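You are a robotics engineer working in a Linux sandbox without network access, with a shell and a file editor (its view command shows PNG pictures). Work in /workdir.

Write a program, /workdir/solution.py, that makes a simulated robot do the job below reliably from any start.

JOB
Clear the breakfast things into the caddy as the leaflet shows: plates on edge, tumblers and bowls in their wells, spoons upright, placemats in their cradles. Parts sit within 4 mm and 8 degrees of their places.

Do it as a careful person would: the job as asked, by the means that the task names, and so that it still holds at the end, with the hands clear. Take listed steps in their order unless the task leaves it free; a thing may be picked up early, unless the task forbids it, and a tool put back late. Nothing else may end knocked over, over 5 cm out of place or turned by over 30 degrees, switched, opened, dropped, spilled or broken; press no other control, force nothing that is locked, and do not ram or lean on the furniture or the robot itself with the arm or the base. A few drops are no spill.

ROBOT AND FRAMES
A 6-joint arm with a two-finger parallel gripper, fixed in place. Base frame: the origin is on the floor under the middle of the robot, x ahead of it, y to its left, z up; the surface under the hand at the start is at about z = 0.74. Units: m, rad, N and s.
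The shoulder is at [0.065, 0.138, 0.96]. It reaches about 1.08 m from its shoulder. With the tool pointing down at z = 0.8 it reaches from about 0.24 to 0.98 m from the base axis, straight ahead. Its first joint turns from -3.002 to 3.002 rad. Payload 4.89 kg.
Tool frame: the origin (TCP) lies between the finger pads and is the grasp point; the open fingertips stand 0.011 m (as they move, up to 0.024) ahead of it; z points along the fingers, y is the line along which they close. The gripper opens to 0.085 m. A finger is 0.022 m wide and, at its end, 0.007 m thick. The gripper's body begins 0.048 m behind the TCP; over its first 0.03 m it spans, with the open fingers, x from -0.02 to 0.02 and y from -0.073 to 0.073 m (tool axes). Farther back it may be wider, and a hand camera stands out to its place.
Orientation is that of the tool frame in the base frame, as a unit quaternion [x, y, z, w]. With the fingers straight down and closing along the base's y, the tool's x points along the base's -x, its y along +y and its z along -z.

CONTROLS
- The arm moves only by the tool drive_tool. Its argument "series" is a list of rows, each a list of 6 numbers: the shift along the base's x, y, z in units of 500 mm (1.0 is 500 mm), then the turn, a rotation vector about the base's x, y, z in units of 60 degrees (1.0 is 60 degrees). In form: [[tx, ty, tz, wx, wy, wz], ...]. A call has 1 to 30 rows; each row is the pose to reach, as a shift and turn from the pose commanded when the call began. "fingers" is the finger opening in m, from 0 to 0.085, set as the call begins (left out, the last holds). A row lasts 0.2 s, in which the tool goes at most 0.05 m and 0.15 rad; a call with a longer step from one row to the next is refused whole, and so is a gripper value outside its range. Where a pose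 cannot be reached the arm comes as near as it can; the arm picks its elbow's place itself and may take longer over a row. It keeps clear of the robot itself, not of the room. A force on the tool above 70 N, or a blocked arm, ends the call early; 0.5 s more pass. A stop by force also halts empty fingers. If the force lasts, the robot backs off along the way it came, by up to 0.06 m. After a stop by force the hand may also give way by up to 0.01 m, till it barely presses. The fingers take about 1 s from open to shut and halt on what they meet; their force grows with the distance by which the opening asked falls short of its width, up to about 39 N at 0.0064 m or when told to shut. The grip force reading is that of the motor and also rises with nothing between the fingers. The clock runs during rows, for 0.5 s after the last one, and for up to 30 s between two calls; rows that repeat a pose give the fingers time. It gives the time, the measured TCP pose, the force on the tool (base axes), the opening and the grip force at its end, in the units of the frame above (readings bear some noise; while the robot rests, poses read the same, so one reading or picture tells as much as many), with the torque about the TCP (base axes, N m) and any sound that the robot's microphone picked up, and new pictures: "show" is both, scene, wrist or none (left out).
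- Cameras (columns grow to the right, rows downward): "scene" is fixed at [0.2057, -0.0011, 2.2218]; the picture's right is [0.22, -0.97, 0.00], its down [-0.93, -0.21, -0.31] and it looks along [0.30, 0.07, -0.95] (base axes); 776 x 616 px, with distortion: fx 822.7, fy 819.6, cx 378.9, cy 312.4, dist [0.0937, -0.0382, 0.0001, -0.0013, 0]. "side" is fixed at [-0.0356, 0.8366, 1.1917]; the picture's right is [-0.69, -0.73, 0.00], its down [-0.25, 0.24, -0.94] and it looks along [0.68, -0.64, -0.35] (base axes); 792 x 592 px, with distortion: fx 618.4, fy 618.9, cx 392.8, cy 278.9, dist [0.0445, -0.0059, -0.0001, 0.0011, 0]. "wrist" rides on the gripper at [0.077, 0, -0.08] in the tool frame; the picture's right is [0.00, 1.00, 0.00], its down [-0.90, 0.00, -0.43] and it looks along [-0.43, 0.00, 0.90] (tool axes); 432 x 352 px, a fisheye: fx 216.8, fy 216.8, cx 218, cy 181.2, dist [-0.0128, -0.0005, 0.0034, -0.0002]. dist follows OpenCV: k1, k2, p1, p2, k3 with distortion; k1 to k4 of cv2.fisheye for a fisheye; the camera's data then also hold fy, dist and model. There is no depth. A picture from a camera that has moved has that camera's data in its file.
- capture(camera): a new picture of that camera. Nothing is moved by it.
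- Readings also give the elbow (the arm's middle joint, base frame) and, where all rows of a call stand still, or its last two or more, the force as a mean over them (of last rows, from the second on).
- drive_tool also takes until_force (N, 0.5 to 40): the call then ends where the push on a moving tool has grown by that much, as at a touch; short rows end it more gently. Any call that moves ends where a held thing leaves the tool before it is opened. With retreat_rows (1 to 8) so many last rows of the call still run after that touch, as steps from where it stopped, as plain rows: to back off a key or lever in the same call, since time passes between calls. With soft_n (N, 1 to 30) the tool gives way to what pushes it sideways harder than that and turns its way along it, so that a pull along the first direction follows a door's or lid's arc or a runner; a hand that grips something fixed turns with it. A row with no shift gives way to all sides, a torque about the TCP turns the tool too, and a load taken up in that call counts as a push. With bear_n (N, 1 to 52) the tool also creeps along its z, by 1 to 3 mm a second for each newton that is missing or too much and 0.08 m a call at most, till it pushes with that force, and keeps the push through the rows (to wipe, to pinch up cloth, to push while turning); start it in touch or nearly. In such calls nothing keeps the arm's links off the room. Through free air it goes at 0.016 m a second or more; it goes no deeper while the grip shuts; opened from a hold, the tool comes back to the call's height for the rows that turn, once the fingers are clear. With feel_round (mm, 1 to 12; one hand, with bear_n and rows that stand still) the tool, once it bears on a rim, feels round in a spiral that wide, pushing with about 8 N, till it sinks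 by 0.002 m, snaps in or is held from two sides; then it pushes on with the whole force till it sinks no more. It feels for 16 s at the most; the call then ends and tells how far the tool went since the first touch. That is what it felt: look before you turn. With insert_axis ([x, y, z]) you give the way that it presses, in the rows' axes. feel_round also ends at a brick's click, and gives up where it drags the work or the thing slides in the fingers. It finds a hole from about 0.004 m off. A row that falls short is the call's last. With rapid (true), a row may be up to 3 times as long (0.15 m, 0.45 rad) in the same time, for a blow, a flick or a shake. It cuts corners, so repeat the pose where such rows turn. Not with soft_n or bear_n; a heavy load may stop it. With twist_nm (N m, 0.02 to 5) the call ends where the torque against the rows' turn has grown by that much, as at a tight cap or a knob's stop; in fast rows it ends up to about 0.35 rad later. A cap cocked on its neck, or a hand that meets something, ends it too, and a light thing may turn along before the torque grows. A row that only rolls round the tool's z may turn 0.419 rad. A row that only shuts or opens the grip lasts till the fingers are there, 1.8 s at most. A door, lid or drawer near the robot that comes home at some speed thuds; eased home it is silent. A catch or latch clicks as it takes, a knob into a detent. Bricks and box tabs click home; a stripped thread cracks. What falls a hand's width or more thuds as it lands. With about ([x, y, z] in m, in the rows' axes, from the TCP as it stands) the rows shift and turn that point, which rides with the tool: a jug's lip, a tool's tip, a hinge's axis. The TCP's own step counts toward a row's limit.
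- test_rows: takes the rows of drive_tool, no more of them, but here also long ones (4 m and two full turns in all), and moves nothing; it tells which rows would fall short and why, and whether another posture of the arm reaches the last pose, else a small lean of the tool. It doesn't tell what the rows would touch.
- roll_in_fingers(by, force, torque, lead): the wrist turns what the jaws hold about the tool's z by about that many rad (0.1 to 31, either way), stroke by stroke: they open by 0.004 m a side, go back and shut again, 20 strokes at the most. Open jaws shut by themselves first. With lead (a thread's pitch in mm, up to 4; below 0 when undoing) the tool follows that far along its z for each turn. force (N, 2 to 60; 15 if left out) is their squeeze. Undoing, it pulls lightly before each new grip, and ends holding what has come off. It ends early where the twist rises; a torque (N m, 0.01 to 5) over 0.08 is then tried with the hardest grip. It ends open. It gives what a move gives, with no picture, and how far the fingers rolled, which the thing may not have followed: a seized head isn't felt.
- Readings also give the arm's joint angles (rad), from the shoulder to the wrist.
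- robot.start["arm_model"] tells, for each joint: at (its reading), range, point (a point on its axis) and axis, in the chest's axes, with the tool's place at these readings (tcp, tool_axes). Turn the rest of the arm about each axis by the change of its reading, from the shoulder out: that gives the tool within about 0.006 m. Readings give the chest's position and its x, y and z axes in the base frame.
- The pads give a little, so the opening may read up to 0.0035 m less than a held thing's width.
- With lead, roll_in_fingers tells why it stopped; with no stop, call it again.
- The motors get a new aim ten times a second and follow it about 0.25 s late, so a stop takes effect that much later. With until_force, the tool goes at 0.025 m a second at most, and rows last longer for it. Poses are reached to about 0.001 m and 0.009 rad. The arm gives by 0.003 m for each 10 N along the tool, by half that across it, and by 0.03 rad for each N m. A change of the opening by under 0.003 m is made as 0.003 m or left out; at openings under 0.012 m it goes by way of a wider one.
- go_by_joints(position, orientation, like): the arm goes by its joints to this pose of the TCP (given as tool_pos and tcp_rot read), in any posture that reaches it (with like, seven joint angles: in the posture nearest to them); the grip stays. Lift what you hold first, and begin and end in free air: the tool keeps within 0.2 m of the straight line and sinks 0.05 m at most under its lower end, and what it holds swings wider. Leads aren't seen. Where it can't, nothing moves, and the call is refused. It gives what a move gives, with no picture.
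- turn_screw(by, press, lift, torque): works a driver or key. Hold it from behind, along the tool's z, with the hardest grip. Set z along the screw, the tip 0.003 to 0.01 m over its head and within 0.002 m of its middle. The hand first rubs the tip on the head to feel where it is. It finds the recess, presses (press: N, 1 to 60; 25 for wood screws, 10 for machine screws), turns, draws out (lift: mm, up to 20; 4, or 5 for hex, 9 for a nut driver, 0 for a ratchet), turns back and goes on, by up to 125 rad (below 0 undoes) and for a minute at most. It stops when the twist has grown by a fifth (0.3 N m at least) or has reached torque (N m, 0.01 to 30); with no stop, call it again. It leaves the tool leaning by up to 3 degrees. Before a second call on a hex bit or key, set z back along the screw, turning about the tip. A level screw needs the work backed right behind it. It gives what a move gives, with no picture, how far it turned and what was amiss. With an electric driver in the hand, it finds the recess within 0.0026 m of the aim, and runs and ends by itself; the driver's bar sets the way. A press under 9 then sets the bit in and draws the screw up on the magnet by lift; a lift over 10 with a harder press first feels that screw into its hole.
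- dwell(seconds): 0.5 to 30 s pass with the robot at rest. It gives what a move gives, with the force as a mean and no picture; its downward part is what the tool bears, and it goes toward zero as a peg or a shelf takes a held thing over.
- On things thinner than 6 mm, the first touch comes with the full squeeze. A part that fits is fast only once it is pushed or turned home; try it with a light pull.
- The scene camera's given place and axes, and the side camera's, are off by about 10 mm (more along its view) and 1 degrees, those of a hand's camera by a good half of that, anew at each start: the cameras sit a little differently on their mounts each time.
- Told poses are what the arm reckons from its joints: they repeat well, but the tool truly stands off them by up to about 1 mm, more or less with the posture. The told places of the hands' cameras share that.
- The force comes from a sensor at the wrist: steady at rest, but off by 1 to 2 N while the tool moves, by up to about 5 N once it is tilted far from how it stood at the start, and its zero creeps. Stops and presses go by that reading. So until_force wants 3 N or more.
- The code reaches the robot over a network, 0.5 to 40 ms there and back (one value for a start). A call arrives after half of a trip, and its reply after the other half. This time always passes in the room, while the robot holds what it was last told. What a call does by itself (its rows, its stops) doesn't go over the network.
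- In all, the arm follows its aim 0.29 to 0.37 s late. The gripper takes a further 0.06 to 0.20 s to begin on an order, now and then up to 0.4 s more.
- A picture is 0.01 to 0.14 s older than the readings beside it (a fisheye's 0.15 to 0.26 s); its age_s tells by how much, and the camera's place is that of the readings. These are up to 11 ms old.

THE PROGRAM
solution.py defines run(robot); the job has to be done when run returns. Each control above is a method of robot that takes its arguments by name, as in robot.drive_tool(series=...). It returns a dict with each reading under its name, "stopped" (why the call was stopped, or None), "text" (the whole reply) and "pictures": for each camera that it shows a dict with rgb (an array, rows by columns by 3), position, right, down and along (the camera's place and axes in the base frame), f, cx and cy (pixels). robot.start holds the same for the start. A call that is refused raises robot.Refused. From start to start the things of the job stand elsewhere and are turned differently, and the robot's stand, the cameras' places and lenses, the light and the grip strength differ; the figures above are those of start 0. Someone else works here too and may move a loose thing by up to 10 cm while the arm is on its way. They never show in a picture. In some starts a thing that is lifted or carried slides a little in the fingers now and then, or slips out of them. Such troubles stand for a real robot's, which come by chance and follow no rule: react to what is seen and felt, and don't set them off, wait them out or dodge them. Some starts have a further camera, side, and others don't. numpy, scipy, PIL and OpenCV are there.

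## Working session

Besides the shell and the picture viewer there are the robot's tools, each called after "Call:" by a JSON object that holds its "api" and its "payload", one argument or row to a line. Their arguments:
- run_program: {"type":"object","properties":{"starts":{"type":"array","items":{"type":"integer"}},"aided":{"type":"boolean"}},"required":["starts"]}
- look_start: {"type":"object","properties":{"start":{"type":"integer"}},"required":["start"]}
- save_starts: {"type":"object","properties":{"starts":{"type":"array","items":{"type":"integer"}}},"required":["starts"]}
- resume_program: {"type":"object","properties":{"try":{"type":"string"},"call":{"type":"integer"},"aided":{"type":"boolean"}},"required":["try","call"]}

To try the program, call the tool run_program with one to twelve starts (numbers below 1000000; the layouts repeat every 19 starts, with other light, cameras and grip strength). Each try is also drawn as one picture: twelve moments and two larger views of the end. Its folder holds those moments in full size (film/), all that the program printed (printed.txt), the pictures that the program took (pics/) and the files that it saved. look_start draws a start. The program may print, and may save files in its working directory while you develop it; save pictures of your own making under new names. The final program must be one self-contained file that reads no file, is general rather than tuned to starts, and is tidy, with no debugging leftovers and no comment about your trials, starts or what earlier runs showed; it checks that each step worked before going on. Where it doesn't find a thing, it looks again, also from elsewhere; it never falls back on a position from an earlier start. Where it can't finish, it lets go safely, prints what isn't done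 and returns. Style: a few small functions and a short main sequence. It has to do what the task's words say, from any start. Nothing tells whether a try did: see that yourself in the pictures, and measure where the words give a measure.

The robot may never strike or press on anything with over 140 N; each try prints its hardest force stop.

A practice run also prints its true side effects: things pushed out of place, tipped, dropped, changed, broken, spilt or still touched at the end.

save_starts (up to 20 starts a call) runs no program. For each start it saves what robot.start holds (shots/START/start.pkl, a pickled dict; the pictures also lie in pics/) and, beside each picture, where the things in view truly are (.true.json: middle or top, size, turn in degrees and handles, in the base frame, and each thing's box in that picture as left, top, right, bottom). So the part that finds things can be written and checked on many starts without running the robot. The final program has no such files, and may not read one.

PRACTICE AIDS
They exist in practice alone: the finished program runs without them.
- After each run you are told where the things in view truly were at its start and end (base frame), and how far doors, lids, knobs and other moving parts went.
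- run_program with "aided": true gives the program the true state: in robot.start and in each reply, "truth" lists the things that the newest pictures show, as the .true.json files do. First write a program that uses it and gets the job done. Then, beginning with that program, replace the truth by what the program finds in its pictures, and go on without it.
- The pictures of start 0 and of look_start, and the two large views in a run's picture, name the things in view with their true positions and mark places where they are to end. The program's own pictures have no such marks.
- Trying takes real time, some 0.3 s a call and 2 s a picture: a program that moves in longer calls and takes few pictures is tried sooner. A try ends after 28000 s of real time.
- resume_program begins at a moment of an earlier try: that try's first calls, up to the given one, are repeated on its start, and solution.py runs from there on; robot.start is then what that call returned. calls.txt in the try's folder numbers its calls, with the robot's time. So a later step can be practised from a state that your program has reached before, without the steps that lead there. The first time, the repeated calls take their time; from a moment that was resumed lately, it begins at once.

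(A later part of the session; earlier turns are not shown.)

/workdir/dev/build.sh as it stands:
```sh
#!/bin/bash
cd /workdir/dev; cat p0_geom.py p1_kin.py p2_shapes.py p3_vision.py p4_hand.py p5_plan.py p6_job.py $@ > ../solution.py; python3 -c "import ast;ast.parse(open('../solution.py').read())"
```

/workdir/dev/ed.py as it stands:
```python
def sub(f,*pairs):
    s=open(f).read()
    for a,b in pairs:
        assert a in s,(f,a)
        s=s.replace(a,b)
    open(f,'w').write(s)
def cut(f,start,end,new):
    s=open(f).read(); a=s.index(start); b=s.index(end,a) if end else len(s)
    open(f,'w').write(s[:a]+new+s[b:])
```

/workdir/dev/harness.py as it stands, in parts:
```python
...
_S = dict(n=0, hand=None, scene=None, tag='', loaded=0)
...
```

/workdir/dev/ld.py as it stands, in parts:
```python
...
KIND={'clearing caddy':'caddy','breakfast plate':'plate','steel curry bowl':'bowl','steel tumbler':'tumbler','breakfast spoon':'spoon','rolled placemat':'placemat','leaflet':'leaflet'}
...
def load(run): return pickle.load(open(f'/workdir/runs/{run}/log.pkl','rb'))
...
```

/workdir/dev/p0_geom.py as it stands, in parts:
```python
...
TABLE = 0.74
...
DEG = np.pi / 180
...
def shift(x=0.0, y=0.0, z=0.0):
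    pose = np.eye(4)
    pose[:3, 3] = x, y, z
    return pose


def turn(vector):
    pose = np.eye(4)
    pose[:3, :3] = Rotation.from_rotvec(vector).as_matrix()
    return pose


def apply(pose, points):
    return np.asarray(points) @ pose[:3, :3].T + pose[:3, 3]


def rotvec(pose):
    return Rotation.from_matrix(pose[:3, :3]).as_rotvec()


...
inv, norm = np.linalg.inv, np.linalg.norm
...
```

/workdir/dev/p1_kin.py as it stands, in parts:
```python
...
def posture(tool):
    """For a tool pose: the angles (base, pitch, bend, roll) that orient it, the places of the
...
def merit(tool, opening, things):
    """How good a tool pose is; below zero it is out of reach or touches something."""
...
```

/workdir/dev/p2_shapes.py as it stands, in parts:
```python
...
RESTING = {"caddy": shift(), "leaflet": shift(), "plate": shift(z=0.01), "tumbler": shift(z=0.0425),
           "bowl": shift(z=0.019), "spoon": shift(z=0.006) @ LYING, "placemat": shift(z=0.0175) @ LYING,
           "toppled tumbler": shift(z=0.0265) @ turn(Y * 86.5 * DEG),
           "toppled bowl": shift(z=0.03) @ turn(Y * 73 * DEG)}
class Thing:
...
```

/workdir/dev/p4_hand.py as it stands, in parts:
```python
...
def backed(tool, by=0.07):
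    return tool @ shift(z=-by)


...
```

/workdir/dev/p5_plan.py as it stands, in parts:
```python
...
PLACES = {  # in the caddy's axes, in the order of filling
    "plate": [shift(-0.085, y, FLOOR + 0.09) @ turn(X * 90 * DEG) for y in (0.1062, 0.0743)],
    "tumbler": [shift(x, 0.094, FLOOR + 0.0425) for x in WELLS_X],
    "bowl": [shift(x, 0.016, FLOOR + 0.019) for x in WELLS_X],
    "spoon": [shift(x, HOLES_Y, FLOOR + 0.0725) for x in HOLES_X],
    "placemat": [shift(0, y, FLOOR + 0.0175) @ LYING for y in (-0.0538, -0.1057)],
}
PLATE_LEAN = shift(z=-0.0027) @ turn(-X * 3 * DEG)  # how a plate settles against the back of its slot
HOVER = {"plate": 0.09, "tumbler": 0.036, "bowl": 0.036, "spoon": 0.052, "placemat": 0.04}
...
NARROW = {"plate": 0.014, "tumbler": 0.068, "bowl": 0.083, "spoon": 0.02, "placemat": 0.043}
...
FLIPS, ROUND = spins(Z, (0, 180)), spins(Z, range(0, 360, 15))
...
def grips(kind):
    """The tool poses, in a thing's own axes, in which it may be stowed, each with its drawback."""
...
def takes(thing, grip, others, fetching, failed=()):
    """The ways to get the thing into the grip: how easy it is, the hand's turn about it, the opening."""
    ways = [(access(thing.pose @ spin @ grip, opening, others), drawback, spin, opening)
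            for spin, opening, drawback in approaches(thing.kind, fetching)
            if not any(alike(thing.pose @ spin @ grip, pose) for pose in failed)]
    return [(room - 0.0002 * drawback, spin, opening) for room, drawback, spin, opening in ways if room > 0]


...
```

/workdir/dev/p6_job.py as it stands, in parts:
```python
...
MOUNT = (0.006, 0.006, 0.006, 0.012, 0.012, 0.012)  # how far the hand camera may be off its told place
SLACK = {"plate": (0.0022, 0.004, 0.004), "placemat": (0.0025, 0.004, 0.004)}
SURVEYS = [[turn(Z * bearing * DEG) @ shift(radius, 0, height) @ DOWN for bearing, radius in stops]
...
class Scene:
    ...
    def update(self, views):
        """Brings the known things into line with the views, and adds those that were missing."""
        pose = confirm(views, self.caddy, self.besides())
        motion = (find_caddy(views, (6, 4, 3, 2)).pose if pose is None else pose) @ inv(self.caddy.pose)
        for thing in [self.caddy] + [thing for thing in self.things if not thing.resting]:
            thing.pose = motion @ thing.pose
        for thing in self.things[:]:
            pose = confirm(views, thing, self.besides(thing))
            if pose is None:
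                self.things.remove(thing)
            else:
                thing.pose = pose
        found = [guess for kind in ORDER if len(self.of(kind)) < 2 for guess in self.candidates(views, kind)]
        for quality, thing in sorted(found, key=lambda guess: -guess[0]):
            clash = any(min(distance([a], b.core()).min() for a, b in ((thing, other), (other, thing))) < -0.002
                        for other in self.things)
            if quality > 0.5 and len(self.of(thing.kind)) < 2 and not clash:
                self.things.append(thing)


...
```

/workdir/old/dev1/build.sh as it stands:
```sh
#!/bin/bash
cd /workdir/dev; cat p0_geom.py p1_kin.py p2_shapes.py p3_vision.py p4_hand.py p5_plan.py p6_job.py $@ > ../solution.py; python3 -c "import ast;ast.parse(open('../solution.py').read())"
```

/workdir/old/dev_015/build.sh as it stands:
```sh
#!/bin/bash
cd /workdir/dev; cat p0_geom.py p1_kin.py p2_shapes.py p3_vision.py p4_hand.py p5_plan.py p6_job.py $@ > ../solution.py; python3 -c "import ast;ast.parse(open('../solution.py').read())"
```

```bash
cd /workdir/dev; cat > px.py <<'E'
exec(open('/workdir/dev/ld.py').read())
import sys
E1=[];E2=[]
for run in sorted(sum((glob.glob(f'/workdir/runs/{a}*') for a in sys.argv[1:]),[])):
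    log=load(os.path.basename(run)); o=''
    def both(i,j):
        K=[Thing(k,p) for k,p in log[j]['known']]; T=log[i]['truth']
        c=[t for t in T if 'caddy' in t['name']]
        if not c or not K: return
        C=shift(*c[0]['centre'][:2],TABLE)@turn(rotvec(K[0].pose))
        for p in PLACES['plate']:
            tr=[d for t in T if KIND[t['name']]=='plate' for d in [1000*(apply(inv(C),t['centre'])-p[:3,3])] if norm(d)<8]
            es=[d for k in K if k.kind=='plate' for d in [1000*(apply(inv(K[0].pose),k.pose[:3,3])-p[:3,3])] if norm(d)<8]
            yield (tr[0][0],es[0][0]) if tr and es else None
    last=[None,None]
    for i,e in enumerate(log[:-1]):
        if e['by']=='transfer':
            for n,r in enumerate(both(i,i+1) or []):
                if r and (last[n] is None or abs(last[n]-r[1])>.3): o+=' p%d %.1f/%.1f'%(n,*r); last[n]=r[1]; E1.append(r)
    print(os.path.basename(run),o)
E1=np.array(E1); d=E1[:,1]-E1[:,0]; print(len(d),d.mean(),d.std(),np.abs(d).max(),np.polyfit(E1[:,0],E1[:,1],1))
E
python3 px.py 020 015 014 013; grep -h "fit update plate" ../runs/020*/trace.txt | tail -30
```

```text
013_start20  p0 -2.0/-2.3 p1 2.7/2.6 p1 0.7/0.2 p0 -2.2/-1.8 p1 0.6/0.6 p0 -2.2/-2.5 p1 0.5/0.2
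013_start21  p0 -0.7/-1.0 p1 2.6/2.7 p1 0.6/0.3 p0 -0.9/0.8 p1 0.5/1.0 p0 -0.9/4.7 p1 0.5/6.0 p1 0.5/2.1
013_start24  p0 -1.1/-0.7 p1 2.9/3.0 p1 -1.1/-0.6 p0 -1.1/0.3 p1 -1.1/-2.1 p0 -1.5/-0.9 p1 -1.3/-0.1 p0 -1.5/-1.4 p1 -1.3/-1.0 p1 -1.2/-0.6
013_start26  p0 -0.8/-1.2 p1 4.1/3.6 p1 0.1/-1.1 p1 -0.0/0.5 p0 -1.2/-2.1 p1 -0.1/-0.3 p0 -1.0/-1.6 p1 0.0/0.1 p1 -0.0/-0.6
014_start27  p0 2.7/2.8 p0 -0.4/-0.4 p1 3.7/3.5 p1 3.9/4.1 p1 -0.2/-0.2 p0 -1.7/-1.2 p1 -0.4/-0.8 p0 -1.5/0.1 p0 -1.8/-4.1 p1 -0.5/-2.7
014_start39  p0 3.0/2.0 p1 -2.3/-2.3 p0 4.0/2.8 p0 3.4/3.5
014_start40  p0 -0.9/-0.6 p1 -0.5/0.4 p0 -0.4/0.7 p1 0.1/1.1 p0 0.9/0.2 p1 0.3/0.5
014_start45  p0 0.1/-0.4 p1 1.1/0.3 p0 0.1/1.1 p1 1.1/2.5 p0 0.0/0.2 p1 1.0/0.8 p0 -0.7/-1.9 p1 1.6/1.4 p0 -0.8/-0.6 p1 1.6/1.0
015_start57  p0 1.2/-1.3 p1 -1.0/-0.8 p0 1.3/1.4 p1 -0.9/0.4 p1 -0.1/-0.4 p0 2.0/2.7 p1 -0.2/-1.3 p0 2.2/4.0 p1 -0.1/-0.3
015_start60  p0 -0.4/0.0 p1 3.0/2.3 p0 -0.7/-0.8
015_start66  p0 -2.2/-1.0 p1 -4.6/-3.6 p1 0.4/0.4 p1 0.3/-0.0 p0 -2.3/-1.4 p1 0.4/0.5
015_start70  p0 2.0/3.4 p0 -1.0/0.0 p1 3.0/1.9 p0 -1.0/-0.7 p1 3.0/2.7
020_start74  p0 0.2/-0.5 p1 2.2/1.4
020_start76  p0 -2.7/-3.0 p0 0.3/-0.5 p1 0.0/0.1
020_start79  p0 0.3/1.0 p1 0.8/0.5
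020_start80  p0 -2.3/-1.9 p1 1.5/1.1
020_start84  p0 -0.4/-0.1 p1 2.7/2.8 p1 0.8/1.1
020_start89  p0 2.2/3.4 p0 -0.8/-0.7 p1 -1.1/-0.3
102 0.15355924565527596 1.1097266361729303 5.5716518609687515 [0.89 0.17]
  fit update plate n4 share 0.45 sight 2.72 moved [-0.9 -0.9 -0. ] 0.1deg err [ 1.7 -0.9 -0.8]
  fit update plate n4 share 0.49 sight 3.35 moved [-0.  -1.2 -0.1] 0.1deg err [ 0.7 -0.8 -0.8]
  fit update plate n4 share 0.34 sight 2.33 moved [-0.6 -0.6 -0. ] 0.1deg err [ 1.4 -0.5 -0.8]
  fit update plate n4 share 0.50 sight 2.99 moved [ 0.3 -1.4 -0.1] 0.1deg err [ 1.4  0.3 -0.8]
  fit update plate n4 share 0.42 sight 2.52 moved [ 0.5  0.3 -0. ] 0.2deg err [-0.3 -0.8 -0.8]
  fit update plate n4 share 0.55 sight 2.80 moved [ 1.4 -0.1 -0.1] 0.0deg err [-1.  -1.5 -0.7]
  fit update plate n4 share 0.42 sight 2.62 moved [ 0.4 -0.4 -0. ] 0.0deg err [ 1.2  1.1 -0.8]
  fit update plate n4 share 0.60 sight 2.80 moved [ 0.8 -0.1 -0. ] 0.2deg err [ 0.8 -0.1 -0.8]
  fit update plate n2 share 0.00 sight 0.00 moved [ 0. -0.  0.] 0.0deg err [-0.8 -0.  -0.8]
  fit update plate n2 share 0.00 sight 0.00 moved [0. 0. 0.] 0.0deg err [-0.9  0.7 -0.8]
  fit update plate n4 share 0.44 sight 2.38 moved [-0.9  0.3 -0. ] 0.0deg err [ 0.3 -0.2 -0.8]
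  fit update plate n4 share 0.46 sight 3.17 moved [-0.6  1.  -0.1] 0.0deg err [-0.3 -0.2 -0.8]
  fit update plate n2 share 1.00 sight 0.89 moved [ 0.4 -0.4 -0. ] 1.9deg err [-0.3  0.5  0. ]
  fit update plate n4 share 0.04 sight 4.00 moved [-1.6 -0.1 -0. ] 0.0deg err [-18.4 -48.3   0. ]
  fit update plate n1 share 0.00 sight 0.00 moved [ 0. -0.  0.] 0.0deg err [ 0.9 -0.4 -0.8]
  fit update plate n2 share 0.33 sight 0.10 moved [ 0.   2.1 -0. ] 0.0deg err [ 0.9 -2.4 -0.8]
  fit update plate n2 share 0.36 sight 0.18 moved [ 0.   2.7 -0. ] 0.0deg err [ 1.  -2.6 -0.8]
  fit update plate n4 share 0.45 sight 2.58 moved [ 0.1 -0.4 -0. ] 0.0deg err [ 1.4  0.1 -0.8]
  fit update plate n4 share 0.60 sight 2.87 moved [ 0.9  0.7 -0. ] 0.1deg err [ 0.8 -0.6 -0.8]
```

```bash
cd /workdir/dev; cat > mx.py <<'E'
exec(open('/workdir/dev/ld.py').read())
import sys
kind=sys.argv[1]; A=[]
for run in sorted(sum((glob.glob(f'/workdir/runs/{a}*') for a in sys.argv[2:]),[])):
    log=load(os.path.basename(run)); o=''
    def both(i,j):
        K=[Thing(k,p) for k,p in log[j]['known']]; T=log[i]['truth']
        c=[t for t in T if 'caddy' in t['name']]
        if not c or not K: return
        C=shift(*c[0]['centre'][:2],TABLE)@turn(rotvec(K[0].pose))
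        for p in PLACES[kind]:
            tr=[d for t in T if KIND[t['name']]==kind for d in [1000*(apply(inv(C),t['centre'])-p[:3,3])] if norm(d)<8]
            es=[d for k in K if k.kind==kind for d in [1000*(apply(inv(K[0].pose),k.pose[:3,3])-p[:3,3])] if norm(d)<8]
            yield (*tr[0][:2],*es[0][:2]) if tr and es else None
    last=[None,None]
    for i,e in enumerate(log[:-1]):
        if e['by']=='transfer':
            for n,r in enumerate(both(i,i+1) or []):
                if r and (last[n] is None or abs(last[n]-r[2])>.3): o+=' %d:(%.1f,%.1f)/(%.1f,%.1f)'%(n,*r); last[n]=r[2]; A.append((n,*r))
    print(os.path.basename(run),o[:150])
A=np.array(A)
for n in (0,1): B=A[A[:,0]==n,1:]; print(n,len(B),'mean',B.mean(0),'std',B.std(0),'err std',(B[:,2:]-B[:,:2]).std(0),'max',norm(B[:,:2],axis=1).max())
E
python3 mx.py placemat 020 015 014 013 012; for k in tumbler bowl spoon; do echo $k; python3 mx.py $k 020 015 014 013 012 | tail -2; done
```

```text
012_start22  0:(-1.2,0.8)/(-1.1,-0.5) 1:(1.5,0.7)/(1.6,0.2) 0:(-2.2,1.8)/(0.1,-0.1) 1:(-0.4,-0.3)/(0.1,0.2)
012_start23  0:(-0.3,0.8)/(-0.2,-0.1) 1:(-0.6,1.7)/(-0.0,0.6)
012_start25  0:(-2.5,-0.2)/(-1.3,-0.6) 1:(2.1,1.7)/(3.1,1.5)
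012_start34  0:(-0.7,1.6)/(-1.0,-2.1) 1:(0.7,0.4)/(0.6,0.7)
012_start47  0:(-1.3,1.8)/(-1.7,0.8) 1:(0.4,-0.4)/(0.2,-0.1)
012_start51  0:(-0.9,0.8)/(-0.8,0.9) 1:(1.2,-1.3)/(0.5,-0.4) 0:(-1.0,1.8)/(0.9,0.6) 1:(1.1,-2.3)/(0.9,0.4)
013_start20  0:(0.6,0.8)/(-0.6,0.5)
013_start21  0:(-0.1,0.8)/(1.4,-0.1) 0:(-0.1,0.8)/(1.8,-1.1) 1:(-2.1,-0.3)/(-0.5,-0.5)
013_start24  0:(-0.8,0.8)/(0.2,0.1) 1:(-1.6,0.7)/(-0.1,-0.4) 0:(-0.9,1.8)/(-1.0,1.8) 1:(-1.7,0.7)/(-1.4,1.2)
013_start26  0:(1.4,-0.2)/(0.6,-0.1)
014_start27  0:(-0.2,0.2)/(-0.4,0.5)
014_start39  0:(-1.5,0.8)/(-0.5,-1.0) 1:(2.1,0.7)/(1.1,-0.2) 0:(-1.2,1.8)/(-1.1,2.1) 1:(0.6,-1.3)/(0.3,-0.3)
014_start40  0:(0.1,0.8)/(-1.4,0.4) 1:(0.2,0.7)/(-0.1,0.6)
014_start45 
015_start57  0:(-0.3,0.6)/(-0.8,0.2) 0:(-0.4,0.6)/(0.9,-0.2) 1:(-0.8,-0.8)/(-0.7,-0.4)
015_start60  0:(-1.2,0.8)/(0.1,-0.1) 1:(1.6,-0.3)/(1.9,0.4)
015_start66  0:(-2.3,0.9)/(-1.0,0.6) 1:(-0.7,-0.4)/(0.3,-0.1)
015_start70  0:(-4.0,0.8)/(-2.9,0.2) 0:(1.0,-0.2)/(2.1,-0.2) 1:(-2.0,0.7)/(-0.8,0.4)
020_start74  0:(-2.2,0.2)/(-2.0,-0.0) 1:(-1.0,-0.0)/(-1.2,-0.2)
020_start76  0:(-0.4,0.6)/(-1.0,-0.2) 1:(-0.9,0.2)/(-0.9,0.2)
020_start79  0:(-0.2,1.8)/(-0.5,0.5) 1:(-0.4,0.7)/(0.7,-0.1)
020_start80  0:(-0.3,-0.2)/(-0.2,0.1) 1:(0.3,1.7)/(0.0,0.4)
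020_start84  0:(-0.2,1.2)/(-1.0,0.8) 1:(1.4,-1.0)/(0.2,-0.1)
020_start89  0:(0.1,0.8)/(-0.2,-0.2) 1:(0.1,1.7)/(-0.4,0.5)
0 30 mean [-0.76  0.84 -0.41  0.11] std [1.08 0.62 1.08 0.78] err std [0.96 0.82] max 4.059765444390972
1 24 mean [0.05 0.16 0.22 0.18] std [1.23 1.03 0.99 0.49] err std [0.73 0.88] max 2.6927328071039884
tumbler
0 40 mean [ 0.28  0.11  0.66 -0.24] std [0.85 0.69 1.04 0.6 ] err std [0.63 0.63] max 2.4630237086726945
1 28 mean [ 0.03  0.15  0.25 -0.22] std [1.14 0.98 1.18 0.67] err std [0.54 0.62] max 3.0333040406847136
bowl
0 34 mean [ 0.38 -0.28  0.43 -0.7 ] std [0.72 0.94 0.82 0.99] err std [0.6  0.73] max 2.3910253185440165
1 33 mean [-0.17 -0.2  -0.18 -0.5 ] std [0.8  1.03 0.85 0.92] err std [0.59 0.67] max 2.4063867177398217
spoon
0 25 mean [-0.18  0.78  0.02  0.22] std [1.04 1.31 0.08 1.07] err std [1.03 0.83] max 5.806783486281991
1 23 mean [0.32 0.47 0.   0.  ] std [0.92 0.65 0.   0.  ] err std [0.92 0.65] max 1.9313863777304403
```

```bash
cd /workdir/dev; python3 mx.py spoon 020 015 014 013 012 | head -24; python3 - <<'E'
from ed import *
sub('p5_plan.py',("for y in (0.1062, 0.0743)]","for y in (0.1064, 0.0744)]"),("PLATE_LEAN = shift(z=-0.0027)","PLATE_LEAN = shift(z=-0.003)"))
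sub('p6_job.py',('SLACK = {"plate": (0.0022, 0.004, 0.004), "placemat": (0.0025, 0.004, 0.004)}','SLACK = {"plate": (0.0015, 0.004, 0.004), "placemat": (0.002, 0.004, 0.004)}  # both can shift along the caddy'),
('''                self.things.remove(thing)
            else:
                thing.pose = pose
''','''                self.things.remove(thing)
            elif thing.aspect != "racked" or norm((pose - thing.pose)[:3, 3]) > 0.003:  # a close look told it better
                thing.pose = pose
'''))
E
./build.sh; grep -n "SLACK =" ../solution.py
```

```text
012_start22  0:(0.4,0.1)/(0.0,-0.0) 1:(-0.6,-0.8)/(0.0,-0.0)
012_start23  0:(0.5,1.6)/(-0.0,-0.0) 1:(1.5,1.2)/(0.0,-0.0)
012_start25  0:(-2.4,1.0)/(0.0,-0.0) 1:(-0.4,0.3)/(0.0,-0.0)
012_start34  0:(0.4,0.7)/(-0.0,-0.0) 1:(1.7,0.4)/(-0.0,-0.0)
012_start47  0:(-1.2,1.4)/(0.0,0.0) 1:(-1.2,0.9)/(0.0,0.0)
012_start51  0:(-1.5,-0.3)/(0.0,0.0) 1:(0.5,-0.2)/(0.0,-0.0)
013_start20  0:(-1.4,0.8)/(0.0,0.0) 1:(0.5,0.2)/(-0.0,0.0)
013_start21  0:(-0.4,1.4)/(0.0,0.0) 1:(0.6,-0.2)/(0.0,0.0)
013_start24  0:(-0.5,0.4)/(0.0,-0.0) 1:(0.5,1.7)/(0.0,-0.0)
013_start26  0:(0.8,0.1)/(0.0,-0.0) 1:(-1.1,1.1)/(0.0,-0.0)
014_start27  0:(0.4,0.1)/(0.0,-0.0) 1:(0.9,0.0)/(0.0,-0.0)
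014_start39  0:(0.6,2.0)/(0.0,-0.0) 1:(0.6,1.3)/(0.0,-0.0)
014_start40  0:(0.6,-0.2)/(0.0,-0.0) 1:(1.6,0.6)/(0.0,-0.0)
014_start45  0:(0.9,-0.8)/(0.0,-0.0) 1:(1.0,0.2)/(0.0,-0.0) 0:(0.5,5.8)/(0.4,5.5)
015_start57  0:(-0.6,-0.3)/(-0.0,0.0) 1:(-1.3,-0.2)/(-0.0,0.0)
015_start60  0:(0.4,-0.0)/(-0.0,-0.0)
015_start66  0:(-0.2,1.4)/(0.0,-0.0) 1:(-0.1,1.9)/(0.0,-0.0)
015_start70  0:(-0.5,0.9)/(0.0,0.0) 1:(-0.5,-0.1)/(0.0,0.0)
020_start74  0:(-2.3,1.0)/(-0.0,0.0) 1:(1.1,0.2)/(0.0,-0.0)
020_start76  0:(1.5,-0.7)/(0.0,-0.0) 1:(1.7,0.2)/(0.0,-0.0)
020_start79  0:(0.3,2.0)/(0.0,-0.0) 1:(0.4,0.2)/(0.0,-0.0)
020_start80  0:(-0.5,-0.3)/(0.0,0.0) 1:(-0.4,1.2)/(0.0,0.0)
020_start84  0:(1.3,-0.1)/(0.0,0.0) 1:(0.9,0.0)/(0.0,0.0)
020_start89  0:(-1.5,1.8)/(0.0,-0.0) 1:(-0.5,0.9)/(-0.0,-0.0)
730:SLACK = {"plate": (0.0015, 0.004, 0.004), "placemat": (0.002, 0.004, 0.004)}  # both can shift along the caddy
```

Call:
{"api": "run_program", "payload": {
  "starts": [106,107,108,109,110,111]
}}

```text
start 106: the program ran to its end; ended at 756 s after 339 calls; force stops 0; side effects: none; picture: runs/024_start106/film.png
truly, at the start (base frame, m): clearing caddy middle [0.492, 0.082, 0.784], turned 88.0 degrees; breakfast plate middle [0.447, 0.383, 0.75], turned -91.0 degrees; steel curry bowl middle [0.864, 0.373, 0.759], turned -126.0 degrees; steel tumbler middle [0.601, 0.369, 0.782], turned -94.0 degrees; breakfast spoon middle [0.757, 0.298, 0.746], turned 95.0 degrees; rolled placemat middle [0.551, 0.54, 0.757], turned -6.0 degrees; breakfast plate middle [0.466, -0.216, 0.75], turned -6.0 degrees; steel curry bowl middle [0.634, -0.164, 0.759], turned -97.0 degrees; steel tumbler middle [0.636, -0.302, 0.782], turned -87.0 degrees; breakfast spoon middle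 [0.715, -0.217, 0.746], turned -88.0 degrees; rolled placemat middle [0.496, -0.421, 0.757], turned 19.0 degrees
truly, at the end (base frame, m): clearing caddy middle [0.492, 0.082, 0.784], turned 88.0 degrees; breakfast plate middle [0.412, -0.001, 0.841], turned -91.0 degrees; steel curry bowl middle [0.48, 0.218, 0.771], turned -129.0 degrees; steel tumbler middle [0.401, 0.219, 0.794], turned -95.0 degrees; breakfast spoon middle [0.482, 0.038, 0.824], turned -171.0 degrees; rolled placemat middle [0.544, 0.079, 0.769], turned -92.0 degrees; breakfast plate middle [0.38, -0.001, 0.841], turned -84.0 degrees; steel curry bowl middle [0.478, 0.139, 0.771], turned -99.0 degrees; steel tumbler middle [0.398, 0.142, 0.794], turned -89.0 degrees; breakfast spoon middle [0.479, -0.043, 0.824], turned -172.0 degrees; rolled placemat middle [0.599, 0.079, 0.769], turned 88.0 degrees; leaflet middle [0.884, -0.047, 0.873], turned -99.0 degrees

start 107: the program ran to its end; ended at 1317 s after 670 calls; force stops 0; side effects: none; picture: runs/024_start107/film.png
truly, at the start (base frame, m): clearing caddy middle [0.731, 0.068, 0.784], turned -88.0 degrees; breakfast plate middle [0.622, 0.377, 0.75], turned -88.0 degrees; steel curry bowl middle [0.778, 0.352, 0.759], turned -85.0 degrees; steel tumbler middle [0.783, 0.451, 0.782], turned -92.0 degrees; breakfast spoon middle [0.872, 0.384, 0.746], turned 79.0 degrees; rolled placemat middle [0.729, 0.563, 0.757], turned -16.0 degrees; breakfast plate middle [0.6, -0.235, 0.75], turned 89.0 degrees; steel curry bowl middle [0.759, -0.177, 0.759], turned -77.0 degrees; steel tumbler middle [0.776, -0.28, 0.782], turned 28.0 degrees; breakfast spoon middle [0.851, -0.247, 0.746], turned -92.0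 degrees; rolled placemat middle [0.71, -0.418, 0.757], turned 17.0 degrees
truly, at the end (base frame, m): clearing caddy middle [0.731, 0.069, 0.784], turned -88.0 degrees; breakfast plate middle [0.837, 0.158, 0.841], turned -91.0 degrees; steel curry bowl middle [0.752, -0.068, 0.771], turned -81.0 degrees; steel tumbler middle [0.827, 0.013, 0.794], turned -88.0 degrees; breakfast spoon middle [0.734, 0.193, 0.824], turned 13.0 degrees; rolled placemat middle [0.625, 0.066, 0.769], turned -88.0 degrees; breakfast plate middle [0.806, 0.155, 0.841], turned 95.0 degrees; steel curry bowl middle [0.75, 0.011, 0.771], turned -74.0 degrees; steel tumbler middle [0.83, -0.064, 0.794], turned 29.0 degrees; breakfast spoon middle [0.84, -0.241, 0.746], turned -90.0 degrees; rolled placemat middle [0.678, 0.068, 0.769], turned 92.0 degrees; leaflet middle [1.023, 0.01, 0.873], turned -98.0 degrees
Not done: a spoon is not in its place

start 108: the program ran to its end; ended at 978 s after 409 calls; force stops 0; side effects: none; picture: runs/024_start108/film.png
truly, at the start (base frame, m): clearing caddy middle [0.758, 0.07, 0.784], turned -90.0 degrees; breakfast plate middle [0.681, 0.365, 0.75], turned -5.0 degrees; steel curry bowl middle [0.958, 0.169, 0.759], turned 167.0 degrees; steel tumbler middle [0.838, 0.352, 0.782], turned -114.0 degrees; breakfast spoon middle [0.95, 0.364, 0.746], turned 123.0 degrees; rolled placemat middle [0.831, 0.529, 0.757], turned 12.0 degrees; breakfast plate middle [0.675, -0.235, 0.75], turned -20.0 degrees; steel curry bowl middle [0.841, -0.213, 0.759], turned -91.0 degrees; steel tumbler middle [0.846, -0.325, 0.782], turned -91.0 degrees; breakfast spoon middle [0.949, -0.204, 0.746], turned -84.0 degrees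; rolled placemat middle [0.769, -0.406, 0.757], turned -2.0 degrees
truly, at the end (base frame, m): clearing caddy middle [0.757, 0.07, 0.784], turned -90.0 degrees; breakfast plate middle [0.867, 0.156, 0.841], turned -91.0 degrees; steel curry bowl middle [0.773, 0.013, 0.771], turned 173.0 degrees; steel tumbler middle [0.851, 0.012, 0.794], turned -105.0 degrees; breakfast spoon middle [0.765, 0.194, 0.824], turned 10.0 degrees; rolled placemat middle [0.652, 0.07, 0.769], turned 90.0 degrees; breakfast plate middle [0.835, 0.156, 0.841], turned -90.0 degrees; steel curry bowl middle [0.773, -0.067, 0.771], turned -95.0 degrees; steel tumbler middle [0.853, -0.067, 0.794], turned -93.0 degrees; breakfast spoon middle [0.765, 0.114, 0.824], turned 7.0 degrees; rolled placemat middle [0.704, 0.068, 0.769], turned 90.0 degrees; leaflet middle [1.1, -0.105, 0.873], turned -93.0 degrees
Looking again: the fingers did not get hold of the bowl
Looking again: the fingers did not get hold of the bowl
Looking again: the fingers did not get hold of the plate
Looking again: stopped in row 20: the held thing left the tool; the commanded pose is now the measured one

start 109: the program ran to its end; ended at 648 s after 273 calls; force stops 0; side effects: none; picture: runs/024_start109/film.png
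truly, at the start (base frame, m): clearing caddy middle [0.658, 0.07, 0.784], turned -90.0 degrees; breakfast plate middle [0.557, 0.36, 0.75], turned 90.0 degrees; steel curry bowl middle [0.713, 0.348, 0.759], turned -85.0 degrees; steel tumbler middle [0.903, 0.305, 0.782], turned -118.0 degrees; breakfast spoon middle [0.805, 0.378, 0.746], turned 79.0 degrees; rolled placemat middle [0.663, 0.556, 0.757], turned 0.0 degrees; breakfast plate middle [0.575, -0.235, 0.75], turned -20.0 degrees; steel curry bowl middle [0.735, -0.185, 0.759], turned -90.0 degrees; steel tumbler middle [0.753, -0.293, 0.782], turned -89.0 degrees; breakfast spoon middle [0.825, -0.261, 0.746], turned -88.0 degrees; rolled placemat middle [0.61, -0.408, 0.757], turned 1.0 degrees
truly, at the end (base frame, m): clearing caddy middle [0.658, 0.07, 0.784], turned -90.0 degrees; breakfast plate middle [0.767, 0.156, 0.841], turned 88.0 degrees; steel curry bowl middle [0.673, 0.012, 0.771], turned -87.0 degrees; steel tumbler middle [0.752, 0.012, 0.794], turned -119.0 degrees; breakfast spoon middle [0.665, 0.194, 0.824], turned 9.0 degrees; rolled placemat middle [0.552, 0.07, 0.769], turned -90.0 degrees; breakfast plate middle [0.735, 0.154, 0.842], turned 87.0 degrees; steel curry bowl middle [0.674, -0.066, 0.771], turned -85.0 degrees; steel tumbler middle [0.751, -0.065, 0.794], turned -91.0 degrees; breakfast spoon middle [0.665, 0.114, 0.824], turned -35.0 degrees; rolled placemat middle [0.605, 0.068, 0.769], turned 90.0 degrees; leaflet middle [0.98, 0.014, 0.873], turned -94.0 degrees

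start 110: the program ran to its end; ended at 637 s after 276 calls; force stops 0; side effects: none; picture: runs/024_start110/film.png
truly, at the start (base frame, m): clearing caddy middle [0.707, 0.079, 0.784], turned -95.0 degrees; breakfast plate middle [0.575, 0.375, 0.75], turned -90.0 degrees; steel curry bowl middle [0.729, 0.369, 0.759], turned 46.0 degrees; steel tumbler middle [0.92, 0.229, 0.782], turned -57.0 degrees; breakfast spoon middle [0.889, 0.363, 0.746], turned 91.0 degrees; rolled placemat middle [0.648, 0.539, 0.757], turned -14.0 degrees; breakfast plate middle [0.559, -0.236, 0.75], turned 10.0 degrees; steel curry bowl middle [0.74, -0.194, 0.759], turned -90.0 degrees; steel tumbler middle [0.715, -0.296, 0.782], turned -21.0 degrees; breakfast spoon middle [0.867, -0.228, 0.746], turned -94.0 degrees; rolled placemat middle [0.612, -0.422, 0.757], turned -12.0 degrees
truly, at the end (base frame, m): clearing caddy middle [0.707, 0.079, 0.784], turned -95.0 degrees; breakfast plate middle [0.823, 0.153, 0.841], turned -92.0 degrees; steel curry bowl middle [0.72, 0.02, 0.771], turned 43.0 degrees; steel tumbler middle [0.797, 0.012, 0.794], turned -98.0 degrees; breakfast spoon middle [0.726, 0.202, 0.824], turned 5.0 degrees; rolled placemat middle [0.601, 0.087, 0.769], turned -94.0 degrees; breakfast plate middle [0.791, 0.157, 0.841], turned 84.0 degrees; steel curry bowl middle [0.712, -0.058, 0.771], turned -94.0 degrees; steel tumbler middle [0.79, -0.065, 0.794], turned -25.0 degrees; breakfast spoon middle [0.717, 0.123, 0.824], turned -1.0 degrees; rolled placemat middle [0.655, 0.084, 0.769], turned 86.0 degrees; leaflet middle [0.999, -0.131, 0.873], turned -90.0 degrees

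start 111: the program ran to its end; ended at 625 s after 270 calls; force stops 0; side effects: none; picture: runs/024_start111/film.png
truly, at the start (base frame, m): clearing caddy middle [0.605, 0.122, 0.784], turned -92.0 degrees; breakfast plate middle [0.52, 0.423, 0.75], turned -97.0 degrees; steel curry bowl middle [0.68, 0.37, 0.759], turned -14.0 degrees; steel tumbler middle [0.818, 0.23, 0.782], turned 78.0 degrees; breakfast spoon middle [0.855, 0.383, 0.746], turned 97.0 degrees; rolled placemat middle [0.598, 0.593, 0.757], turned -11.0 degrees; breakfast plate middle [0.514, -0.181, 0.75], turned 83.0 degrees; steel curry bowl middle [0.681, -0.146, 0.759], turned -94.0 degrees; steel tumbler middle [0.669, -0.235, 0.782], turned -89.0 degrees; breakfast spoon middle [0.785, -0.18, 0.746], turned -83.0 degrees; rolled placemat middle [0.604, -0.337, 0.757], turned -6.0 degrees
truly, at the end (base frame, m): clearing caddy middle [0.605, 0.122, 0.784], turned -92.0 degrees; breakfast plate middle [0.718, 0.205, 0.841], turned -93.0 degrees; steel curry bowl middle [0.62, 0.064, 0.771], turned 25.0 degrees; steel tumbler middle [0.696, 0.061, 0.794], turned 52.0 degrees; breakfast spoon middle [0.616, 0.245, 0.824], turned 7.0 degrees; rolled placemat middle [0.5, 0.125, 0.769], turned -92.0 degrees; breakfast plate middle [0.686, 0.205, 0.841], turned -96.0 degrees; steel curry bowl middle [0.617, -0.014, 0.771], turned -94.0 degrees; steel tumbler middle [0.696, -0.019, 0.794], turned -88.0 degrees; breakfast spoon middle [0.614, 0.167, 0.824], turned 4.0 degrees; rolled placemat middle [0.552, 0.126, 0.769], turned 89.0 degrees; leaflet middle [0.95, -0.078, 0.873], turned -87.0 degrees
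```

```bash
cd /workdir; cat runs/024_start107/printed.txt; ls runs/024_start107/pics | wc -l; ls runs/024_start107/film; diff <(cat dev/p0_geom.py dev/p1_kin.py dev/p2_shapes.py dev/p3_vision.py dev/p4_hand.py dev/p5_plan.py dev/p6_job.py) solution.py && echo same; cd dev; OMP_NUM_THREADS=1 python3 t2.py 12
```

```text
Not done: a spoon is not in its place
300
00_0s.png
01_42s.png
02_112s.png
03_164s.png
04_238s.png
05_335s.png
06_415s.png
07_572s.png
08_787s.png
09_971s.png
10_1136s.png
11_1317s.png
same
12:  | pl[l22] pl[l22] tu[l0] tu[l0] bo[l0] bo[l0] Fsp[l0 r0 s0] sp[l-39 r0 s0] Fsp[l0 r0 s0] sp[l-39 r0 s0] ma[l15 g44/5] ma[l0 g45/5]  20s
```

View /workdir/runs/024_start107/film.png

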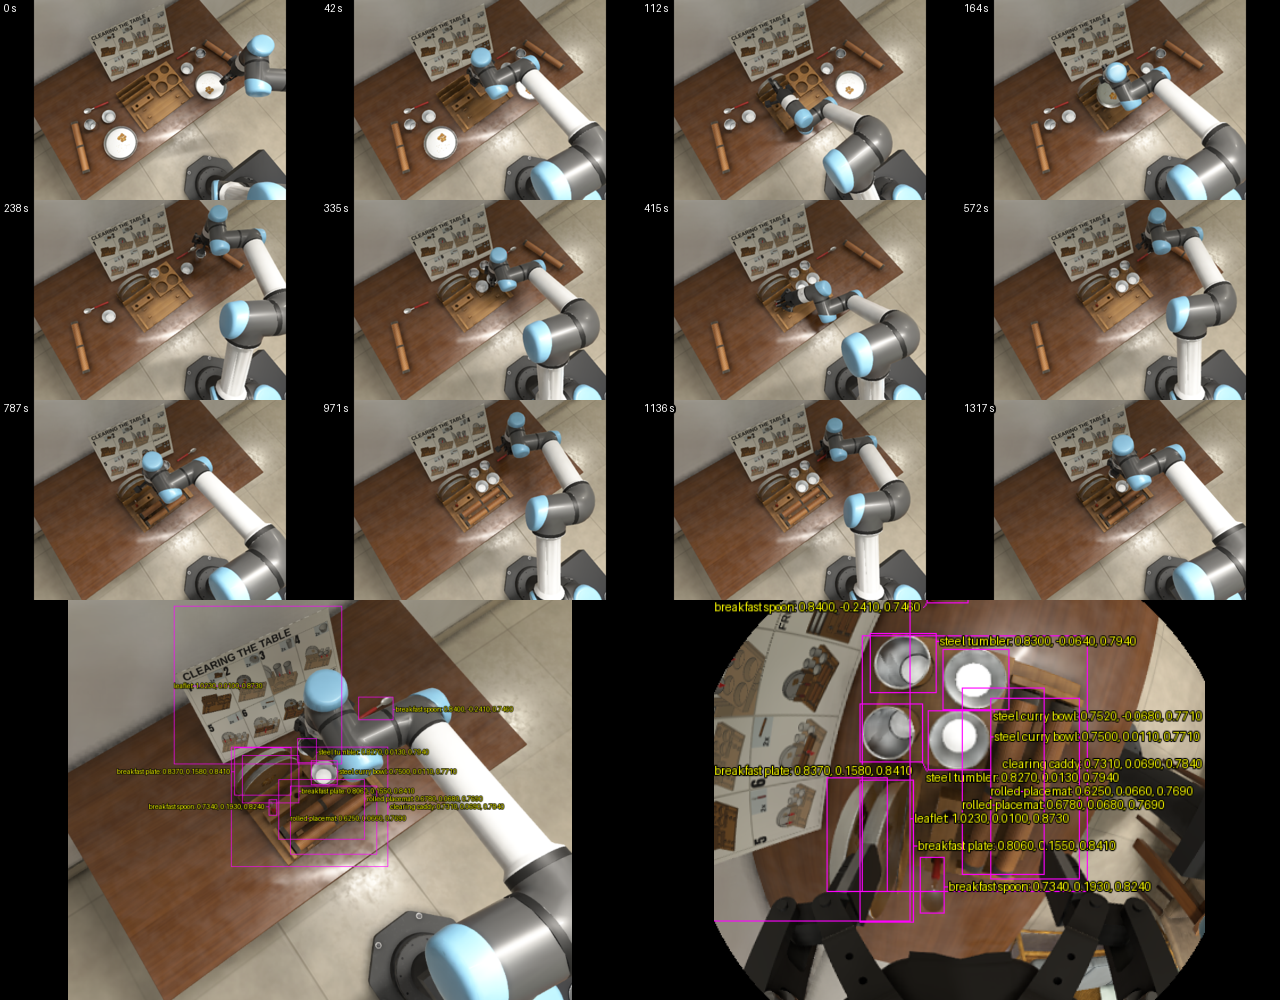

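```bash
cd /workdir/dev; cp ../solution.py ../old/solution_024.py; cat > stop1.py <<'E'

_tr2 = transfer
def transfer(hand, scene, thing, *a):
    _S['cnt'] = _S.get('cnt', 0) + (thing.kind == 'spoon')
    if _S['cnt'] > 4: raise RuntimeError('enough')
    _tr2(hand, scene, thing, *a)
E
./build.sh harness.py stop1.py
```

```text
(no output)
```

Call:
{"api": "run_program", "payload": {
  "starts": [107],
  "aided": true
}}

```text
start 107: the program ran to its end; ended at 483 s after 212 calls; force stops 0; side effects: none; picture: runs/025_start107/film.png
truly, at the start (base frame, m): clearing caddy middle [0.731, 0.068, 0.784], turned -88.0 degrees; breakfast plate middle [0.622, 0.377, 0.75], turned -88.0 degrees; steel curry bowl middle [0.778, 0.352, 0.759], turned -85.0 degrees; steel tumbler middle [0.783, 0.451, 0.782], turned -92.0 degrees; breakfast spoon middle [0.872, 0.384, 0.746], turned 79.0 degrees; rolled placemat middle [0.729, 0.563, 0.757], turned -16.0 degrees; breakfast plate middle [0.6, -0.235, 0.75], turned 89.0 degrees; steel curry bowl middle [0.759, -0.177, 0.759], turned -77.0 degrees; steel tumbler middle [0.776, -0.28, 0.782], turned 28.0 degrees; breakfast spoon middle [0.851, -0.247, 0.746], turned -92.0 degrees; rolled placemat middle [0.71, -0.418, 0.757], turned 17.0 degrees
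truly, at the end (base frame, m): clearing caddy middle [0.731, 0.068, 0.784], turned -88.0 degrees; breakfast plate middle [0.837, 0.159, 0.841], turned -96.0 degrees; steel curry bowl middle [0.751, -0.067, 0.771], turned -82.0 degrees; steel tumbler middle [0.828, 0.013, 0.794], turned -88.0 degrees; breakfast spoon middle [0.738, 0.196, 0.825], turned 33.0 degrees; rolled placemat middle [0.729, 0.563, 0.757], turned -16.0 degrees; breakfast plate middle [0.806, 0.154, 0.841], turned 95.0 degrees; steel curry bowl middle [0.749, 0.011, 0.771], turned -76.0 degrees; steel tumbler middle [0.831, -0.065, 0.794], turned 28.0 degrees; breakfast spoon middle [0.84, -0.241, 0.746], turned -90.0 degrees; rolled placemat middle [0.71, -0.418, 0.757], turned 17.0 degrees; leaflet middle [1.023, 0.01, 0.873], turned -98.0 degrees
CRASH
{}
```

```bash
cd /workdir/dev; ./build.sh; grep -E "==|misfit|spoon" ../runs/025_start107/trace.txt | cut -c1-170 | tail -32; cat > dbg.py <<'E'
exec(open('/workdir/dev/ld.py').read())
np.set_printoptions(precision=4)
log=load('025_start107'); K=[Thing(k,p) for k,p in log[-1]['known']]
for t in K: print(t.kind,t.pose[:3,3],t.aspect,t.resting)
sp=Thing('spoon',shift(.84,-.24,TABLE)@turn(-Z*90*DEG)@RESTING['spoon'])
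oth=[t for t in K if not(t.kind=='spoon' and t.resting)]
grip=grips('spoon')[0][0]
print('takes',[(round(a,4),o) for a,s,o in takes(sp,grip,oth,False)])
for n,spin in enumerate(ROUND):
    goal=K[0].pose@PLACES['spoon'][1]@spin
    print(n*15,[round(merit(shift(z=up)@backed(goal@grip,by),NARROW['spoon'],oth),4) for up,by in ((0.005, 0), (0, 0.03), (HOVER['spoon'], 0))],posture(goal@grip)[0],round(posture(goal@grip)[2],3))
E
python3 dbg.py
```

```text
== tumbler from [ 0.775 -0.279  0.782] to [ 0.83  -0.064  0.794] opening 0.078  t=206 cpu=32
  fit check spoon n1 share 0.77 sight 0.96 moved [-0.7  0.2 -0. ] 0.3deg err [ 2.  -0.9  0. ]
  misfit 0.16 [0.6 0.5 0. ]
== bowl from [ 0.758 -0.177  0.759] to [0.749 0.012 0.771] opening 0.085  t=242 cpu=34
  fit check spoon n1 share 0.59 sight 0.94 moved [-0.1 -0.1 -0. ] 0.8deg err [ 1.5 -0.6  0. ]
  misfit 0.21 [ 0.4 -0.8  0. ]
== bowl from [0.777 0.352 0.759] to [ 0.752 -0.067  0.771] opening 0.085  t=276 cpu=37
  fit check spoon n1 share 0.93 sight 0.99 moved [1.1 1.5 0. ] 0.8deg err [ 0.3 -0.1  0. ]
  misfit 0.25 [ 0.1 -1.   0. ]
== spoon from [0.871 0.383 0.746] to [0.84  0.39  0.746] opening 0.022  t=314 cpu=41
  fit grasp spoon n1 share 0.62 sight 0.96 moved [ 0.6  2.1 -0. ] 0.5deg err [ 0.9 -0.6  0. ]
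  fit check_grip spoon n1 share 0.54 sight 0.56 moved [ 0.8  1.5 -0. ] 0.0deg err [-0.4 -2.3 -0.3]
  fit check_grip spoon n1 share 0.72 sight 0.55 moved [-0.1  0.1  0. ] 0.1deg err [ 1.  -2.2 -0.6]
  fit transfer spoon n1 share 0.67 sight 0.94 moved [ 1.3 -1.9  0. ] 0.6deg err [ 0.7 -1.1 -0. ]
  misfit 47.62 [-190.5  114.8  -78.3]
== spoon from [0.841 0.388 0.746] to [0.733 0.194 0.824] opening 0.022  t=356 cpu=43
  fit grasp spoon n1 share 0.92 sight 0.91 moved [ 0.5 -0.6  0. ] 0.6deg err [ 0.2 -0.5 -0. ]
  fit check_grip spoon n1 share 0.91 sight 0.50 moved [-0.4  0.7  0. ] 0.0deg err [ 0.2 -1.   0.3]
  fit check_grip spoon n1 share 0.90 sight 0.50 moved [ 0.1 -0.  -0.9] 0.2deg err [0.1 0.2 0.8]
  fit transfer spoon n1 share 0.62 sight 0.57 moved [ 3.5  6.6 -0. ] 0.0deg err [-2.  -7.2  0.7]
  misfit 0.00 [0. 0. 0.]
== spoon from [ 0.85  -0.246  0.746] to [ 0.84  -0.24   0.746] opening 0.022  t=417 cpu=50
  fit grasp spoon n1 share 0.66 sight 1.00 moved [ 1.2 -0.9 -0. ] 0.8deg err [0.1 0.2 0. ]
  fit check_grip spoon n1 share 0.52 sight 0.56 moved [-0.2  1.5  0. ] 0.0deg err [ 0.3 -1.1  0.1]
  fit check_grip spoon n1 share 0.50 sight 0.57 moved [-0.  -0.4  0. ] 0.1deg err [ 0.3 -0.6 -0.5]
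  fit transfer spoon n1 share 0.62 sight 0.91 moved [ 1.6 -1.4  0. ] 1.3deg err [-0.6  0.4  0. ]
  misfit 89.66 [358.7  92.2 -78.3]
== spoon from [ 0.842 -0.241  0.746] to [ 0.84  -0.24   0.746] opening 0.022  t=457 cpu=56
  fit grasp spoon n1 share 0.56 sight 0.94 moved [ 0.5  0.2 -0. ] 1.3deg err [-1.1  0.2  0. ]
  fit check_grip spoon n1 share 0.54 sight 0.56 moved [-0.1  1.1 -0. ] 0.0deg err [ 1.  -0.9  0.3]
  fit transfer spoon n1 share 0.55 sight 0.92 moved [ 1.1 -1.3 -0. ] 1.1deg err [-1.1  0.3  0. ]
  misfit 89.63 [358.5  91.8 -78.3]
caddy [0.7309 0.0689 0.74  ] caddy True
leaflet [1.014 0.006 0.74 ] leaflet True
placemat [ 0.7075 -0.4181  0.7575] placemat True
placemat [0.7248 0.5636 0.7575] placemat True
plate [0.837  0.1589 0.8418] racked False
plate [0.805  0.1556 0.8418] racked False
tumbler [0.8273 0.0138 0.7943] tumbler False
tumbler [ 0.8303 -0.0645  0.7943] tumbler False
bowl [0.7482 0.0116 0.7708] bowl False
bowl [ 0.7509 -0.0668  0.7708] bowl False
spoon [0.7335 0.1936 0.8243] spoon False
takes [(np.float64(0.021), 0.022), (np.float64(0.011), 0.02)]
0 [np.float64(-0.0363), np.float64(-0.0114), np.float64(-0.005)] [ 0.2643  0.2631 -0.8424 -1.9172] 0.17
15 [np.float64(-0.0334), np.float64(-0.0204), np.float64(-0.0003)] [ 0.2721 -0.0311 -0.8723 -1.5302] 0.228
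30 [np.float64(-0.0197), np.float64(-0.0208), np.float64(-0.0049)] [ 0.2585 -0.3401 -0.8205 -1.1203] 0.277
45 [np.float64(-0.0203), np.float64(-0.0067), np.float64(-0.0049)] [ 0.219  -0.5942 -0.6829 -0.7512] 0.316
60 [np.float64(-0.0059), np.float64(0.0214), np.float64(0.0087)] [ 0.1502 -0.7638 -0.4733 -0.4442] 0.28
75 [np.float64(0.0222), np.float64(0.0272), np.float64(0.0253)] [ 0.0538 -0.8532 -0.2127 -0.1823] 0.251
90 [np.float64(0.0272), np.float64(0.0272), np.float64(0.0272)] [-0.0596 -0.8704  0.0735  0.0618] 0.232
105 [np.float64(0.0271), np.float64(0.0271), np.float64(0.0271)] [-0.1714 -0.8158  0.354   0.3153] 0.228
120 [np.float64(0.027), np.float64(0.027), np.float64(0.027)] [-0.2623 -0.6814  0.5959  0.6054] 0.229
135 [np.float64(0.0269), np.float64(0.0269), np.float64(0.0269)] [-0.3218 -0.4586  0.7715  0.9546] 0.177
150 [np.float64(0.0267), np.float64(0.0267), np.float64(0.0267)] [-0.3494 -0.1623  0.8614  1.3583] 0.15
165 [np.float64(0.0206), np.float64(0.0265), np.float64(0.0266)] [-0.35    0.147   0.8635  1.7632] 0.149
180 [np.float64(-0.0032), np.float64(0.0257), np.float64(0.0213)] [-0.3299  0.4034  0.797   2.1088] 0.169
195 [np.float64(-0.0211), np.float64(-0.0068), np.float64(-0.0009)] [-0.2945  0.5874  0.6885  2.3795] 0.154
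210 [np.float64(-0.03), np.float64(-0.0206), np.float64(-0.0135)] [-0.2484  0.7113  0.5575  2.591 ] 0.098
225 [np.float64(-0.0396), np.float64(-0.0296), np.float64(-0.0255)] [-0.195   0.7921  0.4148  2.7631] 0.052
240 [np.float64(-0.035), np.float64(-1.0062), np.float64(-0.0281)] [-0.1368  0.8416  0.2661  2.9108] 0.012
255 [np.float64(-1.0285), np.float64(-1.0313), np.float64(-1.0285)] [-0.076   0.8671  0.1143  3.0451] -0.029
270 [np.float64(-1.0477), np.float64(-1.0479), np.float64(-1.0477)] [-0.0145  0.872  -0.039  -3.1088] -0.048
285 [np.float64(-1.0172), np.float64(-1.0421), np.float64(-1.0244)] [ 0.0459  0.8568 -0.1924 -2.9774] -0.017
300 [np.float64(-1.0032), np.float64(-1.0274), np.float64(-1.0105)] [ 0.1037  0.8191 -0.3443 -2.836 ] -0.003
315 [np.float64(-0.0495), np.float64(-0.0471), np.float64(-0.0345)] [ 0.1568  0.7533 -0.4924 -2.6747] 0.024
330 [np.float64(-0.0369), np.float64(-0.0408), np.float64(-0.028)] [ 0.2031  0.6492 -0.6319 -2.4802] 0.063
345 [np.float64(-0.0334), np.float64(-0.0263), np.float64(-0.0186)] [ 0.24    0.4912 -0.754  -2.2341] 0.113
```

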